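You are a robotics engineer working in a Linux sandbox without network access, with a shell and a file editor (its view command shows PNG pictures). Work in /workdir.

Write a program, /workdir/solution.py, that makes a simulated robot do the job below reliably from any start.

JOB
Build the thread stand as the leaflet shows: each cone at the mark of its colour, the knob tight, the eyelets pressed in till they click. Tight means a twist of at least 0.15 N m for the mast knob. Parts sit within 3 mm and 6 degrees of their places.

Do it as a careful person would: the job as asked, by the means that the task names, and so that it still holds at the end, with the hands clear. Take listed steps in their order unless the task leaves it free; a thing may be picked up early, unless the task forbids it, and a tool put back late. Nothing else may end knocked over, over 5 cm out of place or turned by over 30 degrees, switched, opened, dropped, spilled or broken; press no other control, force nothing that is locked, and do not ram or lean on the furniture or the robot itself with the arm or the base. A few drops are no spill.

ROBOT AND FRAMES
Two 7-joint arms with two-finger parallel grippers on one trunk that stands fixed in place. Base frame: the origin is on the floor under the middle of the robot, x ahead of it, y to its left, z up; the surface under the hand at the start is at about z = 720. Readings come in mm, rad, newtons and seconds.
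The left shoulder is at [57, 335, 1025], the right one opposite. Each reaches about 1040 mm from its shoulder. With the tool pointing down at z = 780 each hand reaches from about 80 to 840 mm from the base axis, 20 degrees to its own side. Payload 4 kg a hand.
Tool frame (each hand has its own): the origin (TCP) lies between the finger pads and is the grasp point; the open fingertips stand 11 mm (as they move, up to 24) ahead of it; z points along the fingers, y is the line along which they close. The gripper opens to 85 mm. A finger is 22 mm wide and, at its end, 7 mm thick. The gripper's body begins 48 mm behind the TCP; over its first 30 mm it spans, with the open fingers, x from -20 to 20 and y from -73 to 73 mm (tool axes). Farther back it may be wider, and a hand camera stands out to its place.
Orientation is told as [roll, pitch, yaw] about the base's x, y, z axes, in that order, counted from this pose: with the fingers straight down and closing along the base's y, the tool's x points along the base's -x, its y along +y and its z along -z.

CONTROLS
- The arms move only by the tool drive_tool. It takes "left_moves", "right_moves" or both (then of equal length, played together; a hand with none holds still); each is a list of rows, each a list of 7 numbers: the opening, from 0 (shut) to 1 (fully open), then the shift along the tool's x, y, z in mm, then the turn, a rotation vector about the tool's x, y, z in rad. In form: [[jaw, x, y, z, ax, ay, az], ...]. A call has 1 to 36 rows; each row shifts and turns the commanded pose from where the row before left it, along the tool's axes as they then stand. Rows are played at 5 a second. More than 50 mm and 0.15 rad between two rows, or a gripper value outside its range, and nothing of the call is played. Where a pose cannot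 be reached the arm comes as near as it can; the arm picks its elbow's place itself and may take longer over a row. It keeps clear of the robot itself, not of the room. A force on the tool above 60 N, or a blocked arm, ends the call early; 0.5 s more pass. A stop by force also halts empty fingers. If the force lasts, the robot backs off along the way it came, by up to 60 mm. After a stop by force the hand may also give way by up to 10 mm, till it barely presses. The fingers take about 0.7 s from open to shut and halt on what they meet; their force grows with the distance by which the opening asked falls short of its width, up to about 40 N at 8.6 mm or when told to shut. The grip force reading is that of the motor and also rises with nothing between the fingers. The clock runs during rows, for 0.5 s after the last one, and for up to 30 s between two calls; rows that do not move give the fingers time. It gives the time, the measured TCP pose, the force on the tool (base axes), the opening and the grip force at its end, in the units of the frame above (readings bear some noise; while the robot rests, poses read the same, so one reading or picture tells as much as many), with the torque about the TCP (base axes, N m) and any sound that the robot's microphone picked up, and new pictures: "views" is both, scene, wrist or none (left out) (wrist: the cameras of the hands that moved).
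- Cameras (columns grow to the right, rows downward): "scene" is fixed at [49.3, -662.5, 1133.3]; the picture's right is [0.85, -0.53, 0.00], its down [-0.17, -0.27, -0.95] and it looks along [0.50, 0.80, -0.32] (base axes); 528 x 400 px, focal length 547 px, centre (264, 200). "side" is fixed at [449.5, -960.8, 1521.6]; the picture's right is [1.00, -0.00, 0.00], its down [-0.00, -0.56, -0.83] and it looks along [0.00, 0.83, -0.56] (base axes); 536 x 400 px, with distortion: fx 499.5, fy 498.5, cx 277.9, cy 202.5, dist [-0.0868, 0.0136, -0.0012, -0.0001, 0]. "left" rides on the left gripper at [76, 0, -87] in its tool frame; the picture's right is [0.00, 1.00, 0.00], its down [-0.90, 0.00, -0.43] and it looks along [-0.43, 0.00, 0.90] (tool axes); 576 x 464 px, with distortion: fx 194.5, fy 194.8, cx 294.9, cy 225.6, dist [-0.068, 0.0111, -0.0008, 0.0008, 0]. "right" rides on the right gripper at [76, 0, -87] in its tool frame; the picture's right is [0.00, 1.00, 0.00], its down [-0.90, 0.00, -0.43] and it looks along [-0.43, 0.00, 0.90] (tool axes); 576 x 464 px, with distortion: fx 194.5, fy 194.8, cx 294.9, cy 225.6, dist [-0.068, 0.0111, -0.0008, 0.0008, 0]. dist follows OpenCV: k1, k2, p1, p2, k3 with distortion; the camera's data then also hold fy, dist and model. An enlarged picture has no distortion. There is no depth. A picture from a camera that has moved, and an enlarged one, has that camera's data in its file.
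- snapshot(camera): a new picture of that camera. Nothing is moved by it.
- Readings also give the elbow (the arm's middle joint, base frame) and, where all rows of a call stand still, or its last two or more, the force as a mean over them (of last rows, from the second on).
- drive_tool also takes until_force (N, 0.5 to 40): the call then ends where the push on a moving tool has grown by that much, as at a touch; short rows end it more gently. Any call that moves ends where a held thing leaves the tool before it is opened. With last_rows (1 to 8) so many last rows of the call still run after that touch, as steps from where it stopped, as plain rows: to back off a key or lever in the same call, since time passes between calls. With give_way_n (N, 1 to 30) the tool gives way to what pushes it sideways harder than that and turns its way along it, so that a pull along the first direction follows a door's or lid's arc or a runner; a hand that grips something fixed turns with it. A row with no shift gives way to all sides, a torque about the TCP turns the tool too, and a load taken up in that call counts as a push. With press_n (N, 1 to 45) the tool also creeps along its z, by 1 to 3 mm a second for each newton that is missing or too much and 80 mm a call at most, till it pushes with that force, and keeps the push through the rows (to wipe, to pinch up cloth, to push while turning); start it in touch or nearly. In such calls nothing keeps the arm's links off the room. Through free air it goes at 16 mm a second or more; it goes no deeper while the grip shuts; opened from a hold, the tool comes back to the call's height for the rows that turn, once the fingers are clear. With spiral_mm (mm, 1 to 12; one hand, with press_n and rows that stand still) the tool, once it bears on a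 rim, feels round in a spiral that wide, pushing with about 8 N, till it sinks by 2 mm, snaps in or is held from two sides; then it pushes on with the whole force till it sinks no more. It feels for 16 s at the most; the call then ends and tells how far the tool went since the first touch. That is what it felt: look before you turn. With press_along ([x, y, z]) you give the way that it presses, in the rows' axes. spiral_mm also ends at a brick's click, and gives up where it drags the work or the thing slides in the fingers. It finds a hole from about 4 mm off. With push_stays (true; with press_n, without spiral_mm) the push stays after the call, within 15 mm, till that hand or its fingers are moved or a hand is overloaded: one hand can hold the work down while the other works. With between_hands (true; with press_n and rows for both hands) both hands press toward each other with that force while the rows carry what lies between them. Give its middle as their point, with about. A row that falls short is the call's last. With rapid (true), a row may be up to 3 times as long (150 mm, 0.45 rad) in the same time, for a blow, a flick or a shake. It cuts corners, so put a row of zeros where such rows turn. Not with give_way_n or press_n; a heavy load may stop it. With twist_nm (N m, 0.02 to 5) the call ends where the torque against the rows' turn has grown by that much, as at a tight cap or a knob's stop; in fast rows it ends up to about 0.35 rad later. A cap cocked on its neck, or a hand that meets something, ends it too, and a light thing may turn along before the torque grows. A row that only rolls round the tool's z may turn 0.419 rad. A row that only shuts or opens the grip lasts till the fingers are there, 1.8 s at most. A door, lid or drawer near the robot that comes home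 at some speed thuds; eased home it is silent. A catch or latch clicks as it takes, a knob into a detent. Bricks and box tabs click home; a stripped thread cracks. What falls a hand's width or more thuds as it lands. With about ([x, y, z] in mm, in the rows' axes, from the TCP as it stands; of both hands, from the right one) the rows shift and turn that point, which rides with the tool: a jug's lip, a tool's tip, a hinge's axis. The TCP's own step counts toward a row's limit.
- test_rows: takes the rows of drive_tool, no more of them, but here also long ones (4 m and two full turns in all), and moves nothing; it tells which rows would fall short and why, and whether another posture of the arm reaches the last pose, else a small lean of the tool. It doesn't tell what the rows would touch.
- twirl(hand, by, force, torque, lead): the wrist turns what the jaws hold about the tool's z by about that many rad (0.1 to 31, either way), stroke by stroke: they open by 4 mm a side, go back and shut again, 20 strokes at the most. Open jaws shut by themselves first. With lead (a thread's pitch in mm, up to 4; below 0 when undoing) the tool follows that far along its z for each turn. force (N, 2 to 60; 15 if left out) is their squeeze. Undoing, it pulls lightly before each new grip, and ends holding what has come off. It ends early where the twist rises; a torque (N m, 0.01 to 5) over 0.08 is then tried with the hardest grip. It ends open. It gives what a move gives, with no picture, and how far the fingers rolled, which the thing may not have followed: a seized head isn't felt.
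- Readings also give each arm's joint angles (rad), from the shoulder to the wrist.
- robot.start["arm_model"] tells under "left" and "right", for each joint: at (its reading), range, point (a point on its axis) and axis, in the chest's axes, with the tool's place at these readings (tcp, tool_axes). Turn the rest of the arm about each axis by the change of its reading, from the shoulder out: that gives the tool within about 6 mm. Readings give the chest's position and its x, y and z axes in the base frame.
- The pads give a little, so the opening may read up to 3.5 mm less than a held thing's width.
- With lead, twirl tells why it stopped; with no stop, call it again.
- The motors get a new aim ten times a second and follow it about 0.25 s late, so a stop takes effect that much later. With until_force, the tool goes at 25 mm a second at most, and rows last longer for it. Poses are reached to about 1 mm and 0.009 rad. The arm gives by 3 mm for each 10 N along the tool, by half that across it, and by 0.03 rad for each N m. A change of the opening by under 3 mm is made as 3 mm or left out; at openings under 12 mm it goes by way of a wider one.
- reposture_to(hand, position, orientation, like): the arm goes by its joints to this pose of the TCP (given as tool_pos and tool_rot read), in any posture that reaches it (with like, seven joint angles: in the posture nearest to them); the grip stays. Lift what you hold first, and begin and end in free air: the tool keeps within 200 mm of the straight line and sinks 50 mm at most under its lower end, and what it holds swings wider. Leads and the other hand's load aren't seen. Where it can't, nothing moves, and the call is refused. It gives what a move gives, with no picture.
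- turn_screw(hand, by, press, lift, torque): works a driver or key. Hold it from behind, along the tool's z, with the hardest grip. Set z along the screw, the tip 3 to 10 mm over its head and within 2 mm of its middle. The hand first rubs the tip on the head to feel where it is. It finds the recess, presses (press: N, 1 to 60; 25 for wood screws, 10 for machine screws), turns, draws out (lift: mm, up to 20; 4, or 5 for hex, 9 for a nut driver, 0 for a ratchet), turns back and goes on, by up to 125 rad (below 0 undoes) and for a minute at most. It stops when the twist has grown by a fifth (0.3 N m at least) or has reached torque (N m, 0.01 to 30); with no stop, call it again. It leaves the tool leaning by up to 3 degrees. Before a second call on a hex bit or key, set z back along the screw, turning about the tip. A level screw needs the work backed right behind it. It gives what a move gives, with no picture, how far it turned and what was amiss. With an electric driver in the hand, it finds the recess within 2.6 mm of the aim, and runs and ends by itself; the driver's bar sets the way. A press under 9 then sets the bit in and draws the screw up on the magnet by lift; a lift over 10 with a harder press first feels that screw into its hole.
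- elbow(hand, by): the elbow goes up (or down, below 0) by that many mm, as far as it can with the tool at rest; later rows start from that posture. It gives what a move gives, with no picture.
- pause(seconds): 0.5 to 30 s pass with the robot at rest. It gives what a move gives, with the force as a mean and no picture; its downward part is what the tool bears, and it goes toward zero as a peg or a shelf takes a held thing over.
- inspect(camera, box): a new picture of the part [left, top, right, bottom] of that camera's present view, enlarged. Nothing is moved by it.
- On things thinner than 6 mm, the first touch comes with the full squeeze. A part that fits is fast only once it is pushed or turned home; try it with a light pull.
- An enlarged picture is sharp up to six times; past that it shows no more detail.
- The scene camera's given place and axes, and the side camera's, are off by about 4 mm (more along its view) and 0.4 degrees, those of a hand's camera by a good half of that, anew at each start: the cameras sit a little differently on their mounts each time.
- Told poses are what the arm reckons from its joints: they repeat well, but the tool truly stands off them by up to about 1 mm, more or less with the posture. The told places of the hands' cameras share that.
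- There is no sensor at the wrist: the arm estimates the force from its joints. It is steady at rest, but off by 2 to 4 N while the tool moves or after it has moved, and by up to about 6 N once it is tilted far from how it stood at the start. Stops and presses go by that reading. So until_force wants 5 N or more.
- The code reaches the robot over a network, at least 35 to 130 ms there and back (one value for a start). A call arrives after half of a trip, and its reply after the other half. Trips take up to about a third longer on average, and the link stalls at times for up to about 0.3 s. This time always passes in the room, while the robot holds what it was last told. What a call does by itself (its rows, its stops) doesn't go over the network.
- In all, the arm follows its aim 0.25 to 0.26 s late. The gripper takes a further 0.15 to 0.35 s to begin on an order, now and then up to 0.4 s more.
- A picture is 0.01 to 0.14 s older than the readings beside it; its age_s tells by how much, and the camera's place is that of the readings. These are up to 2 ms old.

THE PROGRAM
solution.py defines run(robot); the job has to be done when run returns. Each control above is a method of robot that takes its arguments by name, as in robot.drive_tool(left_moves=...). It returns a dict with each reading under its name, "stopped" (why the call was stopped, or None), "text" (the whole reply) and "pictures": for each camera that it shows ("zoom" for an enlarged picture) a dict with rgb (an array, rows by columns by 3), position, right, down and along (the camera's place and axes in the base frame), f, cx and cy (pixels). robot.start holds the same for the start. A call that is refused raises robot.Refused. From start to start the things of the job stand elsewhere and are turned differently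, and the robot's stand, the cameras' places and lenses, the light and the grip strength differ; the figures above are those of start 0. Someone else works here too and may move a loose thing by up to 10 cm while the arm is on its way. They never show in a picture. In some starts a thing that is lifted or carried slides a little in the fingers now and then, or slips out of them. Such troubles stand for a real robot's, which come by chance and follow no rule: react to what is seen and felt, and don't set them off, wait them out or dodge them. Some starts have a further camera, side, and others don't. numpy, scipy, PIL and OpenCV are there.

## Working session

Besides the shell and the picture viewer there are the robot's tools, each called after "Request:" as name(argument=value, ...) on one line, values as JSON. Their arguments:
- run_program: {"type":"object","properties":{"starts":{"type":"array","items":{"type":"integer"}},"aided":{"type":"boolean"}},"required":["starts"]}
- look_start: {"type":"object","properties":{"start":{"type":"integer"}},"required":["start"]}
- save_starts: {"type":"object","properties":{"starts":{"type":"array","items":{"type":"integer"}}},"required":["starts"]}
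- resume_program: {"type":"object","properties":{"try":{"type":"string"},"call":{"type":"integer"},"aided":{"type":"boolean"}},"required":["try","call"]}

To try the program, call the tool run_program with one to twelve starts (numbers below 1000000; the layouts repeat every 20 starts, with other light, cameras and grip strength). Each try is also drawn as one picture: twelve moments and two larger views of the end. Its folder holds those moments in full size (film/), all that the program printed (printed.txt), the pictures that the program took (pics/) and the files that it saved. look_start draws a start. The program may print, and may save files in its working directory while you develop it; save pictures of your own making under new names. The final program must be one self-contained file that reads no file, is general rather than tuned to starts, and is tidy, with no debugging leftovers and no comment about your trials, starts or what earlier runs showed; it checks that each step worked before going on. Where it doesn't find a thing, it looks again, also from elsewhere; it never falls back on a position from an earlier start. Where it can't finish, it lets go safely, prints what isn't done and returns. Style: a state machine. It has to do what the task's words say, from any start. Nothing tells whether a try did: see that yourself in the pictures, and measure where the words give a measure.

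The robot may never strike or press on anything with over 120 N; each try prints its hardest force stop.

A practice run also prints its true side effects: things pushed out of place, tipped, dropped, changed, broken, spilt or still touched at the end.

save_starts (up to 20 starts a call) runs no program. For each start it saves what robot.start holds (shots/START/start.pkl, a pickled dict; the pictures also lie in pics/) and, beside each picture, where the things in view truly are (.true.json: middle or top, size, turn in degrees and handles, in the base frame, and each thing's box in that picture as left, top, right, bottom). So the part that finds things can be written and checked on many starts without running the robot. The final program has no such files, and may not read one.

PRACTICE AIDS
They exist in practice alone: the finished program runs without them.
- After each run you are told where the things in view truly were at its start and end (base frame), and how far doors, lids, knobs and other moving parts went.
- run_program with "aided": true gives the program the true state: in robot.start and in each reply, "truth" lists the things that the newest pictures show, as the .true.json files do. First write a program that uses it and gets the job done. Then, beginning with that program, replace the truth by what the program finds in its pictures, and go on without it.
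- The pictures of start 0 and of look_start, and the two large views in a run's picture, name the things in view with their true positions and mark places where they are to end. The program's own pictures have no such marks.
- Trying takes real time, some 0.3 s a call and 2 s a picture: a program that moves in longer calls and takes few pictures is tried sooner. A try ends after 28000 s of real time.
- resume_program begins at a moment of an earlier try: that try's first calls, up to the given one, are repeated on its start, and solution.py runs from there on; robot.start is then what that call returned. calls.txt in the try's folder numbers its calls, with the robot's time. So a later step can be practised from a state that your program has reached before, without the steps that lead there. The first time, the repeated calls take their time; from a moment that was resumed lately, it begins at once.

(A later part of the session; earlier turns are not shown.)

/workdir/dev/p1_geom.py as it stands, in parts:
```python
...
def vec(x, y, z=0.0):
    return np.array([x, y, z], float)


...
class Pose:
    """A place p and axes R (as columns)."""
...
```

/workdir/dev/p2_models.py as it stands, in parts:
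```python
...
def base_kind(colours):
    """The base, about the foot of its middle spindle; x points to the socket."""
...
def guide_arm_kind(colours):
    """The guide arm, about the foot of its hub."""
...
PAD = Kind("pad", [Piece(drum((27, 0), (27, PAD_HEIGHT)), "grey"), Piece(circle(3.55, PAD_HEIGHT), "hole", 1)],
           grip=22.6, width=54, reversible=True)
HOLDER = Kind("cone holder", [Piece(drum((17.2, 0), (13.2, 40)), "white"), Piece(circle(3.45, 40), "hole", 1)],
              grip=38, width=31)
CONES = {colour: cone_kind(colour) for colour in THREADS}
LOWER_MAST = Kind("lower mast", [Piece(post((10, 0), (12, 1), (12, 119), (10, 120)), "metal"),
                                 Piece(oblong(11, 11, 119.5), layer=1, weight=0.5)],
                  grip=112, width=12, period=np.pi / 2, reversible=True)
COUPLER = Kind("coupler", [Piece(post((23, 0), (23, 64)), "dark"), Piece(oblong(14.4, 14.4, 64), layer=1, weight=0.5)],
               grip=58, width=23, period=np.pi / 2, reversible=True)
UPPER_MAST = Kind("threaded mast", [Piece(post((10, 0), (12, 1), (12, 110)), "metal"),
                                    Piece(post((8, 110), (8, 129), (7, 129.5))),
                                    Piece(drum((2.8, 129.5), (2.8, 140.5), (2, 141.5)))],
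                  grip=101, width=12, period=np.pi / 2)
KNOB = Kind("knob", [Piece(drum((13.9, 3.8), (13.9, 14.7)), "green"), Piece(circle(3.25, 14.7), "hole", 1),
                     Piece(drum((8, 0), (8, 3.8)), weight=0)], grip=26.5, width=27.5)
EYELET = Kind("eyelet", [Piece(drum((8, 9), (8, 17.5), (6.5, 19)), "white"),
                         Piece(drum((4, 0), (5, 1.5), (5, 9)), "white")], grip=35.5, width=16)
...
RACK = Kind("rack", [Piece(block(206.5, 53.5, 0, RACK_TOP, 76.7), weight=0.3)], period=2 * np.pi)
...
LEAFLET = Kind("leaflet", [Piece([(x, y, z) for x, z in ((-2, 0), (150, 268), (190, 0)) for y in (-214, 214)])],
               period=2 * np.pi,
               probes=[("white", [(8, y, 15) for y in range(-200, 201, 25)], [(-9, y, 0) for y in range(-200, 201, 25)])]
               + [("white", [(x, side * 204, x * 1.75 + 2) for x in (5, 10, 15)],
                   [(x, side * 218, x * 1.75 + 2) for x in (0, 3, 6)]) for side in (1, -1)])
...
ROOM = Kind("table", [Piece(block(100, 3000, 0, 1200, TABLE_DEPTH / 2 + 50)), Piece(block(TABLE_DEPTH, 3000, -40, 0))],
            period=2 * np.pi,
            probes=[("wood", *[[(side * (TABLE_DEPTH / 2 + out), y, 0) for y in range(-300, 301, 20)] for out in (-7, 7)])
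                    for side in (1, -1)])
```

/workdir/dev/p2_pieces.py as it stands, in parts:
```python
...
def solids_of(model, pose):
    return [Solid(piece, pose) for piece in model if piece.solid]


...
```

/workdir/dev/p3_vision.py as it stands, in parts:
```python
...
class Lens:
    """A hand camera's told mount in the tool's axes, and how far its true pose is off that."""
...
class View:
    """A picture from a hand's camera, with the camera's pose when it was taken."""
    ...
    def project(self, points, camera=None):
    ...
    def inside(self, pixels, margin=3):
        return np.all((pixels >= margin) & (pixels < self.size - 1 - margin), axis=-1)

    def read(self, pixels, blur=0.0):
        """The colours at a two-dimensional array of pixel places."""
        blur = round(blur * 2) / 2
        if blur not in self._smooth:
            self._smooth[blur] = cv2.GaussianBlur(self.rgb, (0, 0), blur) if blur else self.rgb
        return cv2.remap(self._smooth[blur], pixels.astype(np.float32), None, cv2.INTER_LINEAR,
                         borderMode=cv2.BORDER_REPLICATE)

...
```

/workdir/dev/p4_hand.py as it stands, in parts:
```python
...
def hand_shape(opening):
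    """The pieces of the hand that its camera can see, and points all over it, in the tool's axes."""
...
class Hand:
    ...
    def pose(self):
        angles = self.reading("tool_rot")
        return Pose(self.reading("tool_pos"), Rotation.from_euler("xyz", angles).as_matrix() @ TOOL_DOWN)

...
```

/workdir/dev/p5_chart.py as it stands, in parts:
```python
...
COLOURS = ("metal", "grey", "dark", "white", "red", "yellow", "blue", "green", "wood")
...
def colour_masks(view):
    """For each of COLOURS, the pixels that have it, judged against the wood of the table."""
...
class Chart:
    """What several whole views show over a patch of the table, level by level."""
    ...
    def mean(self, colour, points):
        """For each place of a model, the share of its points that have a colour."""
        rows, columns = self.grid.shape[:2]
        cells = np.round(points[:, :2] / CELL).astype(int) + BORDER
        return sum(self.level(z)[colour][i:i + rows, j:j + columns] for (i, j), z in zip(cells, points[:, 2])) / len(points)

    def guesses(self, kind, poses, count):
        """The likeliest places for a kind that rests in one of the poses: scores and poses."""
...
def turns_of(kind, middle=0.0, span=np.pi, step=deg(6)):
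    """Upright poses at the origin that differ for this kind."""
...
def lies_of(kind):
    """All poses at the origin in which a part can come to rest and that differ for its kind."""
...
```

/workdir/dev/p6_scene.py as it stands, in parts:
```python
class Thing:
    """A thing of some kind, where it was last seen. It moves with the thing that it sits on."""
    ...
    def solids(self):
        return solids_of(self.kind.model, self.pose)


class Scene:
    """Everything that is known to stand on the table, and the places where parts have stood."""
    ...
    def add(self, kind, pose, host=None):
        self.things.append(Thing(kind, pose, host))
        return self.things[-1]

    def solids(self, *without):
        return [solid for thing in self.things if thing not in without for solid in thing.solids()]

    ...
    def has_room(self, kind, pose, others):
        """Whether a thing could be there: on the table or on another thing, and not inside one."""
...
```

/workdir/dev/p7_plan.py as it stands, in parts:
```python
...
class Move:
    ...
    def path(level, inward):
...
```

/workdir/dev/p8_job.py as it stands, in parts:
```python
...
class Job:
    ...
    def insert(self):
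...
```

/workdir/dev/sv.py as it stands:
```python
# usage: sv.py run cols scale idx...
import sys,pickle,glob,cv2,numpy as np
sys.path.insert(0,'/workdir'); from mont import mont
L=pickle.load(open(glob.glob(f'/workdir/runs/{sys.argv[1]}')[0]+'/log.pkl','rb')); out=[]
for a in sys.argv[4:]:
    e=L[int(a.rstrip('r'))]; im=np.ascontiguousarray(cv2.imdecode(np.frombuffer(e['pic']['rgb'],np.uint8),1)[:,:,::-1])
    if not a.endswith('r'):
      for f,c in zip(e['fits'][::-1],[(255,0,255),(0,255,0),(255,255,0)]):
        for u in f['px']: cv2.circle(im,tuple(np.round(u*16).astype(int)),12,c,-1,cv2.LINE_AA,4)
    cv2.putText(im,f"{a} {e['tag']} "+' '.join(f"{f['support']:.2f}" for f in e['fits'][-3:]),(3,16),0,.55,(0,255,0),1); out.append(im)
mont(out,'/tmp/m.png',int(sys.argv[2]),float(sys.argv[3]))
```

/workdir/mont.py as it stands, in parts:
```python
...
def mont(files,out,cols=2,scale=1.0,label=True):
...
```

```bash
cd /workdir; awk -v a=335 -v b=420 '{n=substr($1,2)+0} n>=a&&n<=b' runs/016_start3/log.txt | cut -c1-220
```

```text
[335 546s]   fit v[66] sup 0.81 n 236 moved [-0.9  -0.86  0.  ] [ 0.   0.  -0.4]
[335 546s]   fit v[66] sup 0.93 n 49 moved [ 0.26 -0.42  0.  ] [ 0.   0.  -0.4]
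[335 546s] grip:lower mast 
[339 553s]   settle 2 [ 0.2  0.1 -0.3]7
[342 555s]   TRUE lower mast [469.0, -106.0, 871.0] tilt 0 yaw -95.0 [811.0, 931.0]
[342 558s] carry:lower mast w 11.8 F [ 1.1 -0.1 -1.3] hold [ -0.57   0.   112.32]
[343 558s]   TRUE lower mast [541.0, 73.0, 857.0] tilt 0 yaw -90.0 [797.0, 918.0]
[343 562s] line_up:lower mast 
[345 563s]   fit v[67] sup 0.89 n 114 moved [ 0.01 -0.56  0.19] [-0.2 -0.  -0. ]
[346 563s]   fit v[68] sup 0.88 n 159 moved [-1.76 -0.88  0.  ] [0. 0. 0.]
[346 563s] insert:lower mast w 11.8 F [-1.1  0.1  0.4] hold [ -0.57  -0.56 112.12]
[347 563s]   TRUE lower mast [540.0, 72.0, 836.0] tilt 0 yaw -90.0 [776.0, 896.0]
[354 572s]   settle 4 [-0.5 -0.2  0.1]5
[355 572s]   TRUE lower mast [540.0, 73.0, 794.0] tilt 0 yaw -90.0 [734.0, 854.0]
[356 578s] fasten:lower mast w 11.8 F [ 1.5 -1.1  4.2] hold [ -0.57  -0.56 112.12] inseat [-0.1   0.53  0.13] yaw 0.1 tilt 0.2
[360 582s]   F [-1.  -4.  17.7] T [-0.31  0.12 -0.03] h -1.4 w 11.8
[362 584s]   F [-0.7 -3.4 17.6] T [-0.33  0.14 -0.1 ] h -6.4 w 11.8
[364 586s]   F [ 0.9 -3.6 18.4] T [-0.3   0.33  0.11] h -12.5 w 11.8
[366 588s]   F [ 1.2 -2.5 17.6] T [-0.37  0.41  0.05] h -18.8 w 11.8
[368 590s]   F [ 1.3 -3.2 18.3] T [-0.22  0.37 -0.07] h -23.4 w 11.8
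[370 592s]   F [-0.3 -3.  14.9] T [-0.23 -0.06  0.21] h -30.9 w 11.8
[372 595s]   F [ 0.3 -3.3 16.2] T [-0.18  0.26  0.1 ] h -38.1 w 11.8
[374 597s]   F [ 0.4 -6.1 21.2] T [-0.15  0.36  0.08] h -41.4 w 11.8
[376 599s]   F [-0.8 -7.3 25.6] T [-0.21  0.41  0.09] h -41.4 w 11.8
[378 602s]   TRUE lower mast [538.0, 72.0, 834.0] tilt 1 yaw -89.0 [774.0, 894.0]
[379 603s]   EXP lower mast after 28 before lower  [538.0, 72.0, 834.0] t1 y-90.0 | thread [515.0, -109.0, 798.0] t0 y-95.0
[384 607s]   TRUE lower mast [538.0, 73.0, 838.0] tilt 1 yaw -90.0 [778.0, 898.0]
[388 611s]   EXP lower mast after 28 F [1.1, -1.9, -1.3, -1.5, -2.0] Z [845.0, 846.0, 847.7, 849.4, 851.0] lower  [538.0, 73.0, 840.0] t1 y-90.0 | thread [515.0, -109.0, 798.0] t0 y-95.0
[389 612s] let_go:lower mast w 11.8 F [ 2.  -0.4  2.8] hold [ -0.57  -0.56 112.12] inseat [-0.64  0.96 -1.27] yaw 0.1 tilt 0.1
[391 613s]   TRUE lower mast [590.0, 73.0, 797.0] tilt 69 yaw -90.0 [769.0, 824.0]
[391 615s] check:lower mast 
[393 616s]   fit v[69] sup 0.42 n 176 moved [ 0.08  0.28 -0.34] [-0.6  0.  -0.1]
[393 616s]   fit v[69] sup 0.40 n 176 moved [ 0.13 -0.49 -0.44] [-0.4  0.   0.4]
[393 616s] TROUBLE Trouble the lower mast is not at its place
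[393 616s] recover:lower mast 
[397 626s] search:lower mast 
[400 631s]   fit v[70] sup 0.44 n 221 moved [-0.23 -0.54 -1.61] [ 0.4 -0.2 -0.1]
[400 631s]   fit v[70] sup 0.51 n 215 moved [-0.02  0.2  -2.04] [-0.1 -0.   0. ]
[400 631s] choose:lower mast local [53.43  2.2  14.  ] yaw 0.0 tilt 0.1
[400 631s] approach:coupler right [ 458.04 -266.9   778.  ] yaw -45.0 tilt 180.0 -> [538.21  74.86 881.5 ] yaw 0.6 tilt 179.9
[405 642s]   fit v[71] sup 0.93 n 240 moved [-0.02  0.08  0.  ] [ 0.   0.  -0.1]
[406 642s]   fit v[72] sup 1.00 n 35 moved [-0.33  0.08  0.  ] [0. 0. 0.]
[406 642s] grip:coupler 
[410 649s]   settle 2 [ 0.2 -0.1  0.1]8
[413 651s]   TRUE mast coupler [459.0, -268.0, 836.0] tilt 0 yaw -135.0 [804.0, 868.0]
[413 653s] carry:coupler w 23.3 F [ 1.4 -0.3 -1.5] hold [-0.59  0.   57.9 ]
[414 653s]   TRUE mast coupler [538.0, 75.0, 920.0] tilt 0 yaw -89.0 [888.0, 952.0]
[414 659s] line_up:coupler 
[416 660s]   fit v[73] sup 0.76 n 193 moved [ 0.   -0.38  0.09] [-0.1 -0.   0. ]
[417 660s]   fit v[74] sup 0.56 n 109 moved [ 0.14 -2.98 -0.06] [-1.2  0.3 -0. ]
[417 660s]   fit v[74] sup 0.55 n 100 moved [-0.01 -1.31 -0.03] [-1.2  0.7 -0.2]
[417 660s] insert:coupler w 23.3 F [ 0.1  0.  -0.3] hold [-0.59 -0.38 57.8 ]
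[418 660s]   TRUE mast coupler [541.0, 75.0, 888.0] tilt 1 yaw -89.0 [856.0, 920.0]
```

```bash
cd /workdir; awk -v a=325 -v b=375 '{n=substr($1,2)+0} n>=a&&n<=b' runs/016_start10/log.txt | cut -c1-220
```

```text
[325 525s]   settle 1 [ 0.  -0.2  0. ]2
[326 525s]   fit v[64] sup 0.71 n 128 moved [-0.    0.19  0.03] [0.1 0.  0. ]
[327 525s]   fit v[65] sup 0.77 n 66 moved [-0.26 -0.34  0.  ] [0. 0. 0.]
[327 525s] insert:lower mast w 12.0 F [ 1.  -0.1  0.5] hold [-15.18  -0.18 128.86]
[328 525s]   TRUE lower mast [681.0, 70.0, 853.0] tilt 0 yaw -90.0 [793.0, 913.0]
[331 530s]   settle 2 [-0.4  0.1 -0.2]5
[332 530s]   TRUE lower mast [681.0, 70.0, 832.0] tilt 0 yaw -90.0 [771.0, 892.0]
[332 530s]   STOP stopped in row 13 (left hand): the force on the tool changed by as much as was asked; the commanded pose now l F [0.2, 0.0, 0.7] at [678.9, 70.1, 885.6]
[333 534s] try_again:lower mast w 12.0 F [ 0.3 -0.2  1. ] hold [-15.18  -0.18 128.86] inseat [ 0.11 -0.31 22.1 ] yaw 0.2 tilt 0.3
[334 536s] line_up:lower mast 
[336 537s]   fit v[66] sup 0.71 n 128 moved [ 0.   -0.01 -0.02] [-0. -0.  0.]
[337 537s]   fit v[67] sup 0.81 n 65 moved [0.27 0.17 0.  ] [0.  0.  0.1]
[337 537s] insert:lower mast w 12.0 F [ 1.4 -1.2 -1. ] hold [-15.19  -0.17 128.88]
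[343 544s]   settle 3 [-0.2 -0.3 -0.1]3
[344 544s]   TRUE lower mast [681.0, 70.0, 808.0] tilt 0 yaw -90.0 [748.0, 868.0]
[345 550s] fasten:lower mast w 12.0 F [ 3.9 -1.5  1.7] hold [-15.19  -0.17 128.88] inseat [-0.06  0.49 -2.7 ] yaw 0.1 tilt 0.3
[348 552s]   TRUE lower mast [681.0, 70.0, 796.0] tilt 0 yaw -90.0 [735.0, 856.0]
[349 554s]   F [ 3.6 -1.2  1.8] T [0.01 0.12 0.11] h -14.6 w 12.0
[351 556s]   F [-0.6  0.4 14.6] T [0.09 0.15 0.17] h -16.1 w 12.0
[353 559s]   F [-3.7  2.1 23.4] T [0.17 0.32 0.15] h -16.2 w 12.0
[355 561s]   F [-4.3  2.2 26.9] T [0.2  0.33 0.15] h -16.4 w 12.0
[358 564s]   EXP lower mast after 28 before lower  [681.0, 70.0, 806.0] t0 y-90.0 | thread [651.0, -147.0, 798.0] t0 y-101.0
[363 568s]   TRUE lower mast [681.0, 70.0, 811.0] tilt 0 yaw -90.0 [751.0, 871.0]
[367 572s]   EXP lower mast after 28 F [-0.8, -1.1, -1.2, -1.2, -1.4] Z [860.2, 862.3, 863.0, 864.9, 866.5] lower  [681.0, 70.0, 813.0] t0 y-90.0 | thread [651.0, -147.0, 798.0] t0 y-101.0
[368 573s] let_go:lower mast w 12.0 F [ 5.2 -0.8  2.2] hold [-15.19  -0.17 128.88] inseat [ 0.3   0.62 -1.79] yaw 0.1 tilt 0.4
[370 576s] check:lower mast 
[372 577s]   fit v[68] sup 0.77 n 185 moved [ 0.14 -0.16  1.58] [-0.1  0.1  0. ]
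[372 577s] choose:lower mast local [54.14 -0.16 14.  ] yaw 0.0 tilt 0.1
[372 577s] approach:coupler right [ 742.97 -281.57  780.34] yaw -48.1 tilt 164.0 -> [677.47  69.6  883.85] yaw 0.3 tilt 164.1
```

```bash
cd /workdir; awk -v a=305 -v b=325 '{n=substr($1,2)+0} n>=a&&n<=b' runs/016_start10/log.txt | cut -c1-220; cd dev; python3 sv.py 016_start10 3 0.9 62 62r 64 ; cp /tmp/m.png /tmp/m1.png;  python3 sv.py 016_start3 3 0.9 67 69 70
```

```text
[305 495s] check:blue cone 
[307 496s]   fit v[59] sup 0.81 n 311 moved [0.5  0.09 0.71] [ 0.1 -0.1  0. ]
[307 496s] choose:blue cone local [ 0.5  78.09 22.6 ] yaw 0.0 tilt 0.2
[307 496s] approach:lower mast left [ 603.05 -138.82  840.35] yaw 169.9 tilt 172.0 -> [679.62  70.33 847.35] yaw -179.7 tilt 172.0
[311 506s]   fit v[60] sup 0.81 n 192 moved [1.07 0.34 0.  ] [ 0.   0.  -0.6]
[312 506s]   fit v[61] sup 0.89 n 37 moved [0.4  0.36 0.  ] [0. 0. 0.]
[312 506s]   fit v[61] sup 0.91 n 60 moved [0.67 0.05 0.  ] [ 0.   0.  -3.9]
[312 506s] grip:lower mast 
[316 512s]   settle 2 [-0.  -0.2 -0.1]5
[319 514s]   TRUE lower mast [605.0, -139.0, 871.0] tilt 0 yaw -101.0 [811.0, 931.0]
[319 516s] carry:lower mast w 12.0 F [-0.5  0.5 -1.6] hold [-12.89   0.   112.79]
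[320 516s]   TRUE lower mast [682.0, 69.0, 858.0] tilt 0 yaw -90.0 [798.0, 918.0]
[320 522s] line_up:lower mast 
[322 523s]   fit v[62] sup 0.60 n 115 moved [-0.    0.21  1.26] [0. 0. 0.]
[322 523s]   fit v[62] sup 0.69 n 123 moved [ 0.   -0.03 -0.26] [-0.1 -0.   0. ]
[323 523s]   fit v[63] sup 0.85 n 63 moved [-0.23 -0.63  0.  ] [ 0.   0.  -0.1]
[324 523s]   TRUE lower mast [681.0, 70.0, 875.0] tilt 0 yaw -90.0 [815.0, 935.0]
[325 525s]   settle 1 [ 0.  -0.2  0. ]2
```

View /tmp/m1.png

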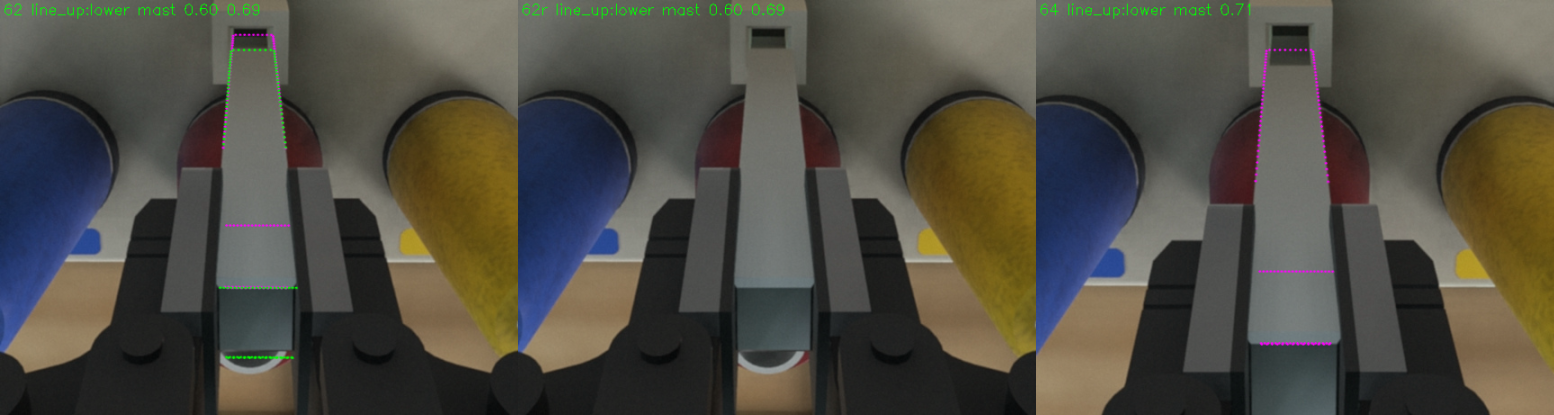

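View /tmp/m.png

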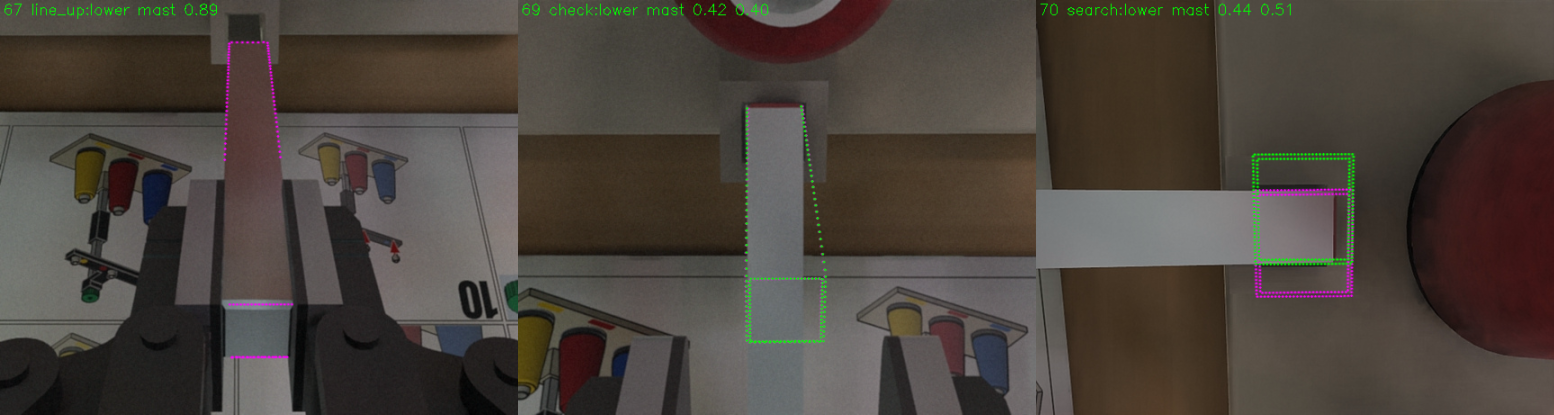

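```bash
cd /workdir; awk -v a=160 -v b=300 '{n=substr($1,2)+0} n>=a&&n<=b' runs/016_start16/log.txt | grep -v -E "settle|line_up|insert|fasten|let_go" | cut -c1-230
```

```text
[161 261s]   TRUE cone holder [451.0, -20.0, 763.0] tilt 0 yaw -148.0 [743.0, 783.0]
[161 261s]   STOP stopped in row 27 (right hand): the force on the tool changed by as much as was asked; the commanded pose now  F [-0.1, 0.2, 2.1] at [450.9, -19.6, 780.9]
[164 271s] check:cone holder 
[166 272s]   fit v[34] sup 0.85 n 145 moved [0.31 0.66 0.86] [-0.1 -0.1  0. ]
[166 272s] choose:cone holder local [  0.31 -77.35  22.6 ] yaw -0.0 tilt 0.1
[166 272s] approach:cone holder right [ 253.13 -155.46  758.  ] yaw -0.0 tilt 180.0 -> [449.5   58.76 780.6 ] yaw 0.4 tilt 180.0
[168 273s]   TRUE cone holder [267.0, -119.0, 740.0] tilt 0 yaw 142.0 [720.0, 760.0]
[169 276s]   TRUE cone holder [287.0, -66.0, 740.0] tilt 0 yaw 145.0 [720.0, 760.0]
[170 277s]   fit v[35] sup 0.00 n 176 moved [-0.08 -0.03  0.  ] [0. 0. 0.]
[170 277s]   fit v[35] sup 0.00 n 154 moved [ 0.21 -0.    0.  ] [0. 0. 0.]
[170 277s] TROUBLE Trouble the cone holder is not where it was
[170 277s] recover:cone holder 
[174 290s] search:cone holder 
[183 300s]   spot cone holder ['0.37@[301. -72. 737.]t96', '0.35@[198.  50. 737.]t96']
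[183 300s]   spot cone holder ['0.45@[438. -43. 751.]t96', '0.32@[379. -36. 751.]t96']
[183 300s]   spot cone holder ['0.31@[ 422. -136.  769.]t96', '0.23@[ 429. -166.  769.]t96']
[203 330s]   spot cone holder ['0.55@[486. 458. 737.]t96', '0.45@[712. 539. 737.]t96', '0.43@[282. -50. 737.]t96', '0.41@[634. 536. 737.]t96']
[203 330s]   spot cone holder ['0.50@[434.  87. 751.]t96', '0.49@[434. 156. 751.]t96', '0.46@[432.  14. 751.]t96', '0.41@[499. 158. 751.]t96']
[203 330s]   spot cone holder ['0.42@[609. 341. 769.]t96', '0.42@[585. -51. 769.]t96', '0.32@[ 543. -135.  752.]t0', '0.28@[ 422. -139.  769.]t96']
[203 330s] choose:cone holder local [485.95 458.23 737.11] yaw 174.8 tilt 95.7
[203 330s] approach:cone holder left [298.9  229.33 758.  ] yaw 30.0 tilt 180.0 -> [449.5   58.76 780.6 ] yaw 15.4 tilt 180.0
[208 345s]   fit v[45] sup 1.00 n 177 moved [0.06 0.01 0.  ] [0. 0. 0.]
[209 345s]   fit v[46] sup 0.96 n 239 moved [-0.86 -0.09  0.  ] [ 0.   0.  -0.2]
[209 345s] grip:cone holder 
[216 353s]   TRUE cone holder [299.0, 228.0, 824.0] tilt 0 yaw -53.0 [804.0, 844.0]
[216 355s] carry:cone holder w 30.8 F [-1.6  0.  -0.8] hold [-0.54  0.   37.5 ]
[217 355s]   TRUE cone holder [450.0, 59.0, 839.0] tilt 0 yaw -67.0 [819.0, 859.0]
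[219 360s]   fit v[47] sup 0.95 n 141 moved [ 0.   -0.01  0.16] [-0.1 -0.   0. ]
[220 360s]   fit v[48] sup 0.91 n 189 moved [-0.12 -0.44  0.  ] [ 0.   0.  -0.3]
[221 360s]   TRUE cone holder [449.0, 58.0, 827.0] tilt 0 yaw -68.0 [807.0, 847.0]
[223 363s]   TRUE cone holder [449.0, 58.0, 763.0] tilt 0 yaw -68.0 [743.0, 783.0]
[223 363s]   STOP stopped in row 28 (left hand): the force on the tool changed by as much as was asked; the commanded pose now l F [-0.3, -0.7, 1.5] at [448.6, 57.8, 780.5]
[226 373s] check:cone holder 
[228 374s]   fit v[49] sup 0.90 n 147 moved [-0.63 -0.03  0.36] [-0. -0.  0.]
[228 374s] choose:cone holder local [-0.63 -0.03 22.6 ] yaw -0.0 tilt 0.0
[228 374s] approach:cone holder left [520.37 455.11 746.04] yaw 174.8 tilt 144.3 -> [298.9  241.64 753.5 ] yaw 90.0 tilt 120.0
[233 385s]   fit v[50] sup 0.09 n 171 moved [-1.1  -1.37  0.  ] [-0.  -0.   0.5]
[233 385s]   fit v[50] sup 0.28 n 173 moved [ 4.56 -1.69  0.  ] [ 0.   0.  -0.5]
[233 385s] TROUBLE Trouble the cone holder is not where it was
[233 385s] recover:cone holder 
[236 390s] TROUBLE Trouble the left hand did not get to its place
[236 390s] recover:cone holder 
[239 392s] TROUBLE Trouble the left hand did not get to its place
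[239 392s] recover:cone holder 
[242 399s] TROUBLE Trouble the left hand did not get to its place
[242 399s] recover:cone holder 
[246 405s] search:cone holder 
[255 414s]   spot rack ['0.21@[571. 596. 720.]t0']
[255 414s]   spot rack ['0.23@[567. 595. 720.]t0']
[255 414s]   spot rack ['0.25@[598. 559. 720.]t0']
[255 414s]   spot rack ['0.25@[657. 556. 720.]t0']
[255 414s]   spot rack ['0.26@[577. 538. 720.]t0']
[255 414s]   spot rack ['0.25@[577. 538. 720.]t0']
[255 414s]   spot rack ['0.27@[625. 583. 720.]t0']
[255 414s]   spot rack ['0.27@[623. 575. 720.]t0']
[255 414s]   spot cone holder ['0.50@[611. 570. 737.]t96', '0.41@[490. 464. 737.]t96', '0.35@[718. 568. 737.]t96', '0.32@[677. 615. 737.]t96']
[255 414s]   spot cone holder []
[255 414s]   spot cone holder []
[255 414s]   cpu 7
[255 414s] choose:cone holder local [610.98 569.55 737.11] yaw 85.5 tilt 95.7
[255 414s] approach:cone holder left [608.28 535.1  746.04] yaw 85.5 tilt 144.3 -> [298.9  241.64 753.5 ] yaw 90.0 tilt 120.0
[259 427s]   fit v[54] sup 0.08 n 171 moved [1.65 2.56 0.  ] [ 0.   0.  -3.5]
[259 427s]   fit v[54] sup 0.34 n 172 moved [ 0.63 -0.34  0.  ] [0.  0.  0.3]
[259 427s] TROUBLE Trouble the cone holder is not where it was
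[259 427s] recover:cone holder 
[263 436s] search:cone holder 
[272 447s]   spot rack ['0.23@[760. 681. 720.]t0']
[272 447s]   spot rack ['0.21@[619. 560. 720.]t0']
[272 447s]   spot rack ['0.25@[620. 697. 720.]t0']
[272 447s]   spot rack ['0.22@[614. 551. 720.]t0']
[272 447s]   spot rack ['0.22@[746. 527. 720.]t0']
[272 447s]   spot rack ['0.22@[787. 525. 720.]t0']
[272 447s]   spot rack ['0.24@[683. 662. 720.]t0']
[272 447s]   spot rack ['0.22@[622. 620. 720.]t0']
[272 447s]   spot cone holder ['0.41@[610. 545. 737.]t96', '0.40@[621. 666. 737.]t96', '0.34@[647. 574. 737.]t96', '0.32@[729. 681. 737.]t96']
[272 447s]   spot cone holder []
[272 447s]   spot cone holder []
[291 477s]   spot cone holder ['0.89@[287. -66. 720.]t0', '0.56@[212.  45. 737.]t96', '0.49@[213. 226. 737.]t96', '0.32@[533. 464. 737.]t96']
[291 477s]   spot cone holder ['0.65@[416.   7. 751.]t96', '0.64@[438. 162. 751.]t96', '0.61@[503. 160. 751.]t96', '0.55@[412.  78. 751.]t96']
[291 477s]   spot cone holder ['0.44@[494. -14. 769.]t96', '0.39@[ 382. -152.  769.]t96', '0.36@[ 460. -139.  769.]t96', '0.31@[614. 237. 769.]t96']
[291 477s]   cpu 8
[291 477s] choose:cone holder local [286.8  -65.64 720.  ] yaw -0.0 tilt 0.0
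[291 477s] approach:cone holder left [286.8  -65.64 758.  ] yaw -15.0 tilt 180.0 -> [449.24 136.33 780.6 ] yaw 15.1 tilt 180.0
[296 493s]   fit v[64] sup 1.00 n 177 moved [-0.24  0.23  0.  ] [0. 0. 0.]
[297 493s]   fit v[65] sup 0.93 n 270 moved [0.3  0.31 0.  ] [ 0.   0.  -0.1]
[297 493s] grip:cone holder 
```

```bash
cd /workdir/dev; python3 sv.py 016_start16 4 0.68 35r 36r 37r 38r 39r 40r 41r 42r 43r 44r 50 54
```

```text
(no output)
```

View /tmp/m.png

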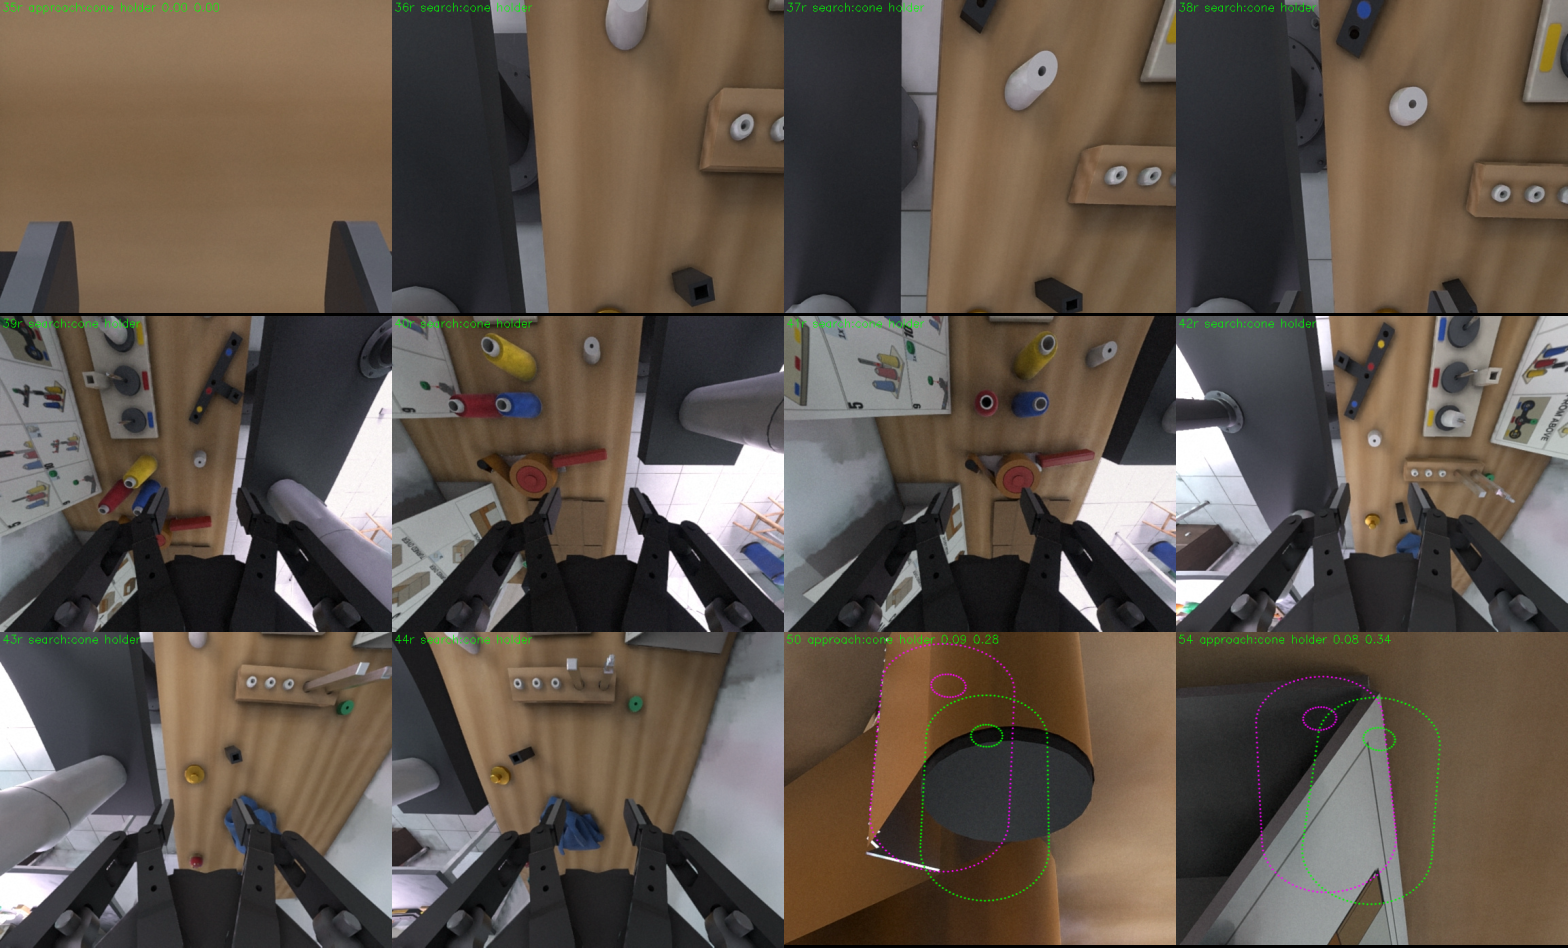

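```bash
cd /workdir/dev; cat > off.py <<'E'
# offline helpers: views and scenes from a run's log
import sys,pickle,glob,time
sys.path.insert(0,'/workdir'); from mont import mont
exec(''.join(open(f'/workdir/dev/{f}.py').read() for f in 'p1_geom p2_pieces p2_models p3_vision p4_hand p5_chart p6_scene p7_plan p8_job'.split()))
np.set_printoptions(suppress=True,linewidth=200,precision=2)
@functools.lru_cache
def load(run):
    d=glob.glob(f'/workdir/runs/{run}')[0]
    return pickle.load(open(d+'/log.pkl','rb')),pickle.load(open(d+'/saved.pkl','rb'))
def getview(run,i):
    e=load(run)[0][i]; p=dict(e['pic']); p['rgb']=cv2.imdecode(np.frombuffer(p['rgb'],np.uint8),1)
    lens=Lens(Pose(*e['mount'])); lens.error=Pose(*e['err']); v=View(p,lens); v.hand_solids=solids_of(hand_shape(round(e['width']))[0],v.tool); v.index=i; return v
def getscene(run,call):
    S=load(run)[1][call]; sc=Scene(); K={k.name:k for k in [PAD,HOLDER,*CONES.values(),LOWER_MAST,COUPLER,UPPER_MAST,KNOB,EYELET,RACK,LEAFLET]}
    K['base']=base_kind(S['colours']); K['guide arm']=guide_arm_kind(S['colours'])
    for n,p,h in S['things']: sc.add(K[n],Pose(*p))
    for t,(n,p,h) in zip(sc.things,S['things']): t.host=None if h is None else sc.things[h]
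    sc.base,sc.rack,sc.room=sc.things[S['base']],sc.things[S['rack']],Thing(ROOM,Pose(*S['room'])); sc.homes=[np.array(h) for h in S['homes']]
    return sc,S,K
PAL=dict(metal=(90,90,90),grey=(140,140,140),dark=(60,0,60),white=(255,255,255),red=(0,0,255),yellow=(0,255,255),blue=(255,0,0),green=(0,255,0),wood=(40,80,120))
def maskpic(v):
    im=np.zeros(v.rgb.shape,np.uint8)
    for c,m in sorted(zip(COLOURS,colour_masks(v)),key=lambda e:e[0]!='wood'): im[m>0.5]=PAL[c]
    return im
def bgr(v): return np.ascontiguousarray(v.rgb.astype(np.uint8)[:,:,::-1])
E
cat > /tmp/o1.py <<'E'
exec(open('/workdir/dev/off.py').read())
V=[getview('016_start16',i) for i in (36,37,38,42)]
for v in V:
    u=v.project(np.array([[287+8,-66,760.]]))[0].round().astype(int); 
    if v.inside(u):
        lv=np.log(v.rgb[u[1],u[0]]+8); w=np.log(v.rgb[230,300]+8); print(v.rgb[u[1],u[0]],v.rgb[230,300],'red',lv[0]-lv[1]-(w[0]-w[1]),'warm',lv[1]-lv[2]-(w[1]-w[2]),lv.mean()-w.mean())
mont([bgr(v) for v in V]+[maskpic(v) for v in V],'/tmp/m.png',4,.68)
E
python3 /tmp/o1.py
```

```text
[162. 161. 170.] [128.  99.  72.] red -0.2339263 warm -0.34268713 0.4933238
[162. 162. 168.] [124.  97.  70.] red -0.22884178 warm -0.33193684 0.5162034
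[197. 195. 201.] [171. 142. 111.] red -0.16694689 warm -0.26064014 0.33380175
```

View /tmp/m.png

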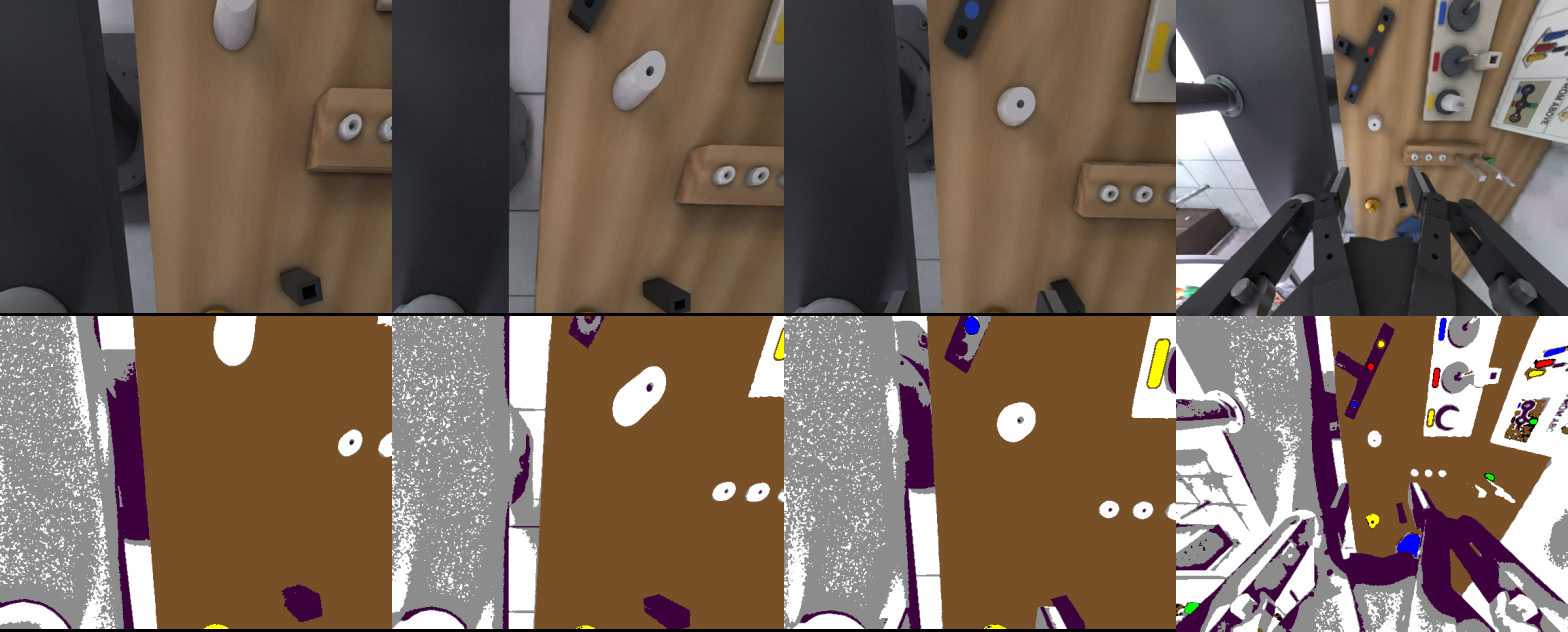

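```bash
cd /workdir/dev; cat > /tmp/o1.py <<'E'
exec(open('/workdir/dev/off.py').read())
run='016_start16'
V=[getview(run,i) for i in (36,37,38)]
sc,S,K=getscene(run,174); th=sc.things[S['missing']]; print(th.pose.p)
place=vec(*th.pose.p[:2],720); ch=Chart(V,place-200,place+200)
for poses in (turns_of(HOLDER),lies_of(HOLDER)):
  for s,g in ch.guesses(HOLDER,poses,5): print(round(s,2),g.p,np.degrees(g.tilt),sc.has_room(HOLDER,g,sc.solids(th)))
for t in sc.things: print(t.kind.name,t.pose.p,np.degrees(t.pose.yaw))
E
python3 /tmp/o1.py
```

```text
[ 253.13 -155.46  720.  ]
0.82 [287.13 -64.46 720.  ] 0.0 True
0.64 [416.13 -49.46 720.  ] 0.0 False
0.59 [ 131.13 -301.46  720.  ] 0.0 False
0.54 [ 191.13 -301.46  720.  ] 0.0 False
0.47 [ 191.13 -238.46  720.  ] 0.0 False
0.88 [305.83 -71.27 737.11] 95.71059313749964 True
0.78 [436.03 -49.46 737.11] 95.71059313749964 False
0.75 [  42.53 -301.01  737.11] 95.71059313749964 False
0.7 [ 191.13 -318.36  737.11] 95.71059313749964 False
0.69 [ 144.08 -281.23  737.11] 95.71059313749964 False
base [449.5   58.76 720.  ] 0.44967919339671836
leaflet [591.99 133.88 720.  ] -2.9999999999999973
rack [ 386.13 -146.09  720.  ] -1.178867402028747
eyelet [ 386.13 -146.09  743.  ] -1.178867402028747
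eyelet [ 421.12 -146.81  743.  ] -1.178867402028747
eyelet [ 456.12 -147.53  743.  ] -1.178867402028747
lower mast [ 497.61 -148.38  727.  ] -1.178867402028747
threaded mast [ 543.6  -149.33  727.  ] -1.178867402028747
guide arm [224.25  87.46 720.  ] 151.44386767614895
yellow cone [440.65 248.69 720.  ] -0.0
red cone [523.48 322.61 720.  ] -0.0
blue cone [440.08 324.28 720.  ] -0.0
pad [450.16 -19.27 734.  ] 0.4497121151820048
pad [449.64  58.85 734.  ] 0.44970339436221624
pad [448.6  136.63 734.  ] 0.449791673988054
cone holder [450.42 -18.58 742.6 ] 0.44960034664540866
cone holder [ 253.13 -155.46  720.  ] -0.0
cone holder [298.9  229.33 720.  ] -0.0
knob [ 612.88 -178.3   720.  ] -0.0
coupler [ 364.61 -280.72  720.  ] 16.387055496182207
```

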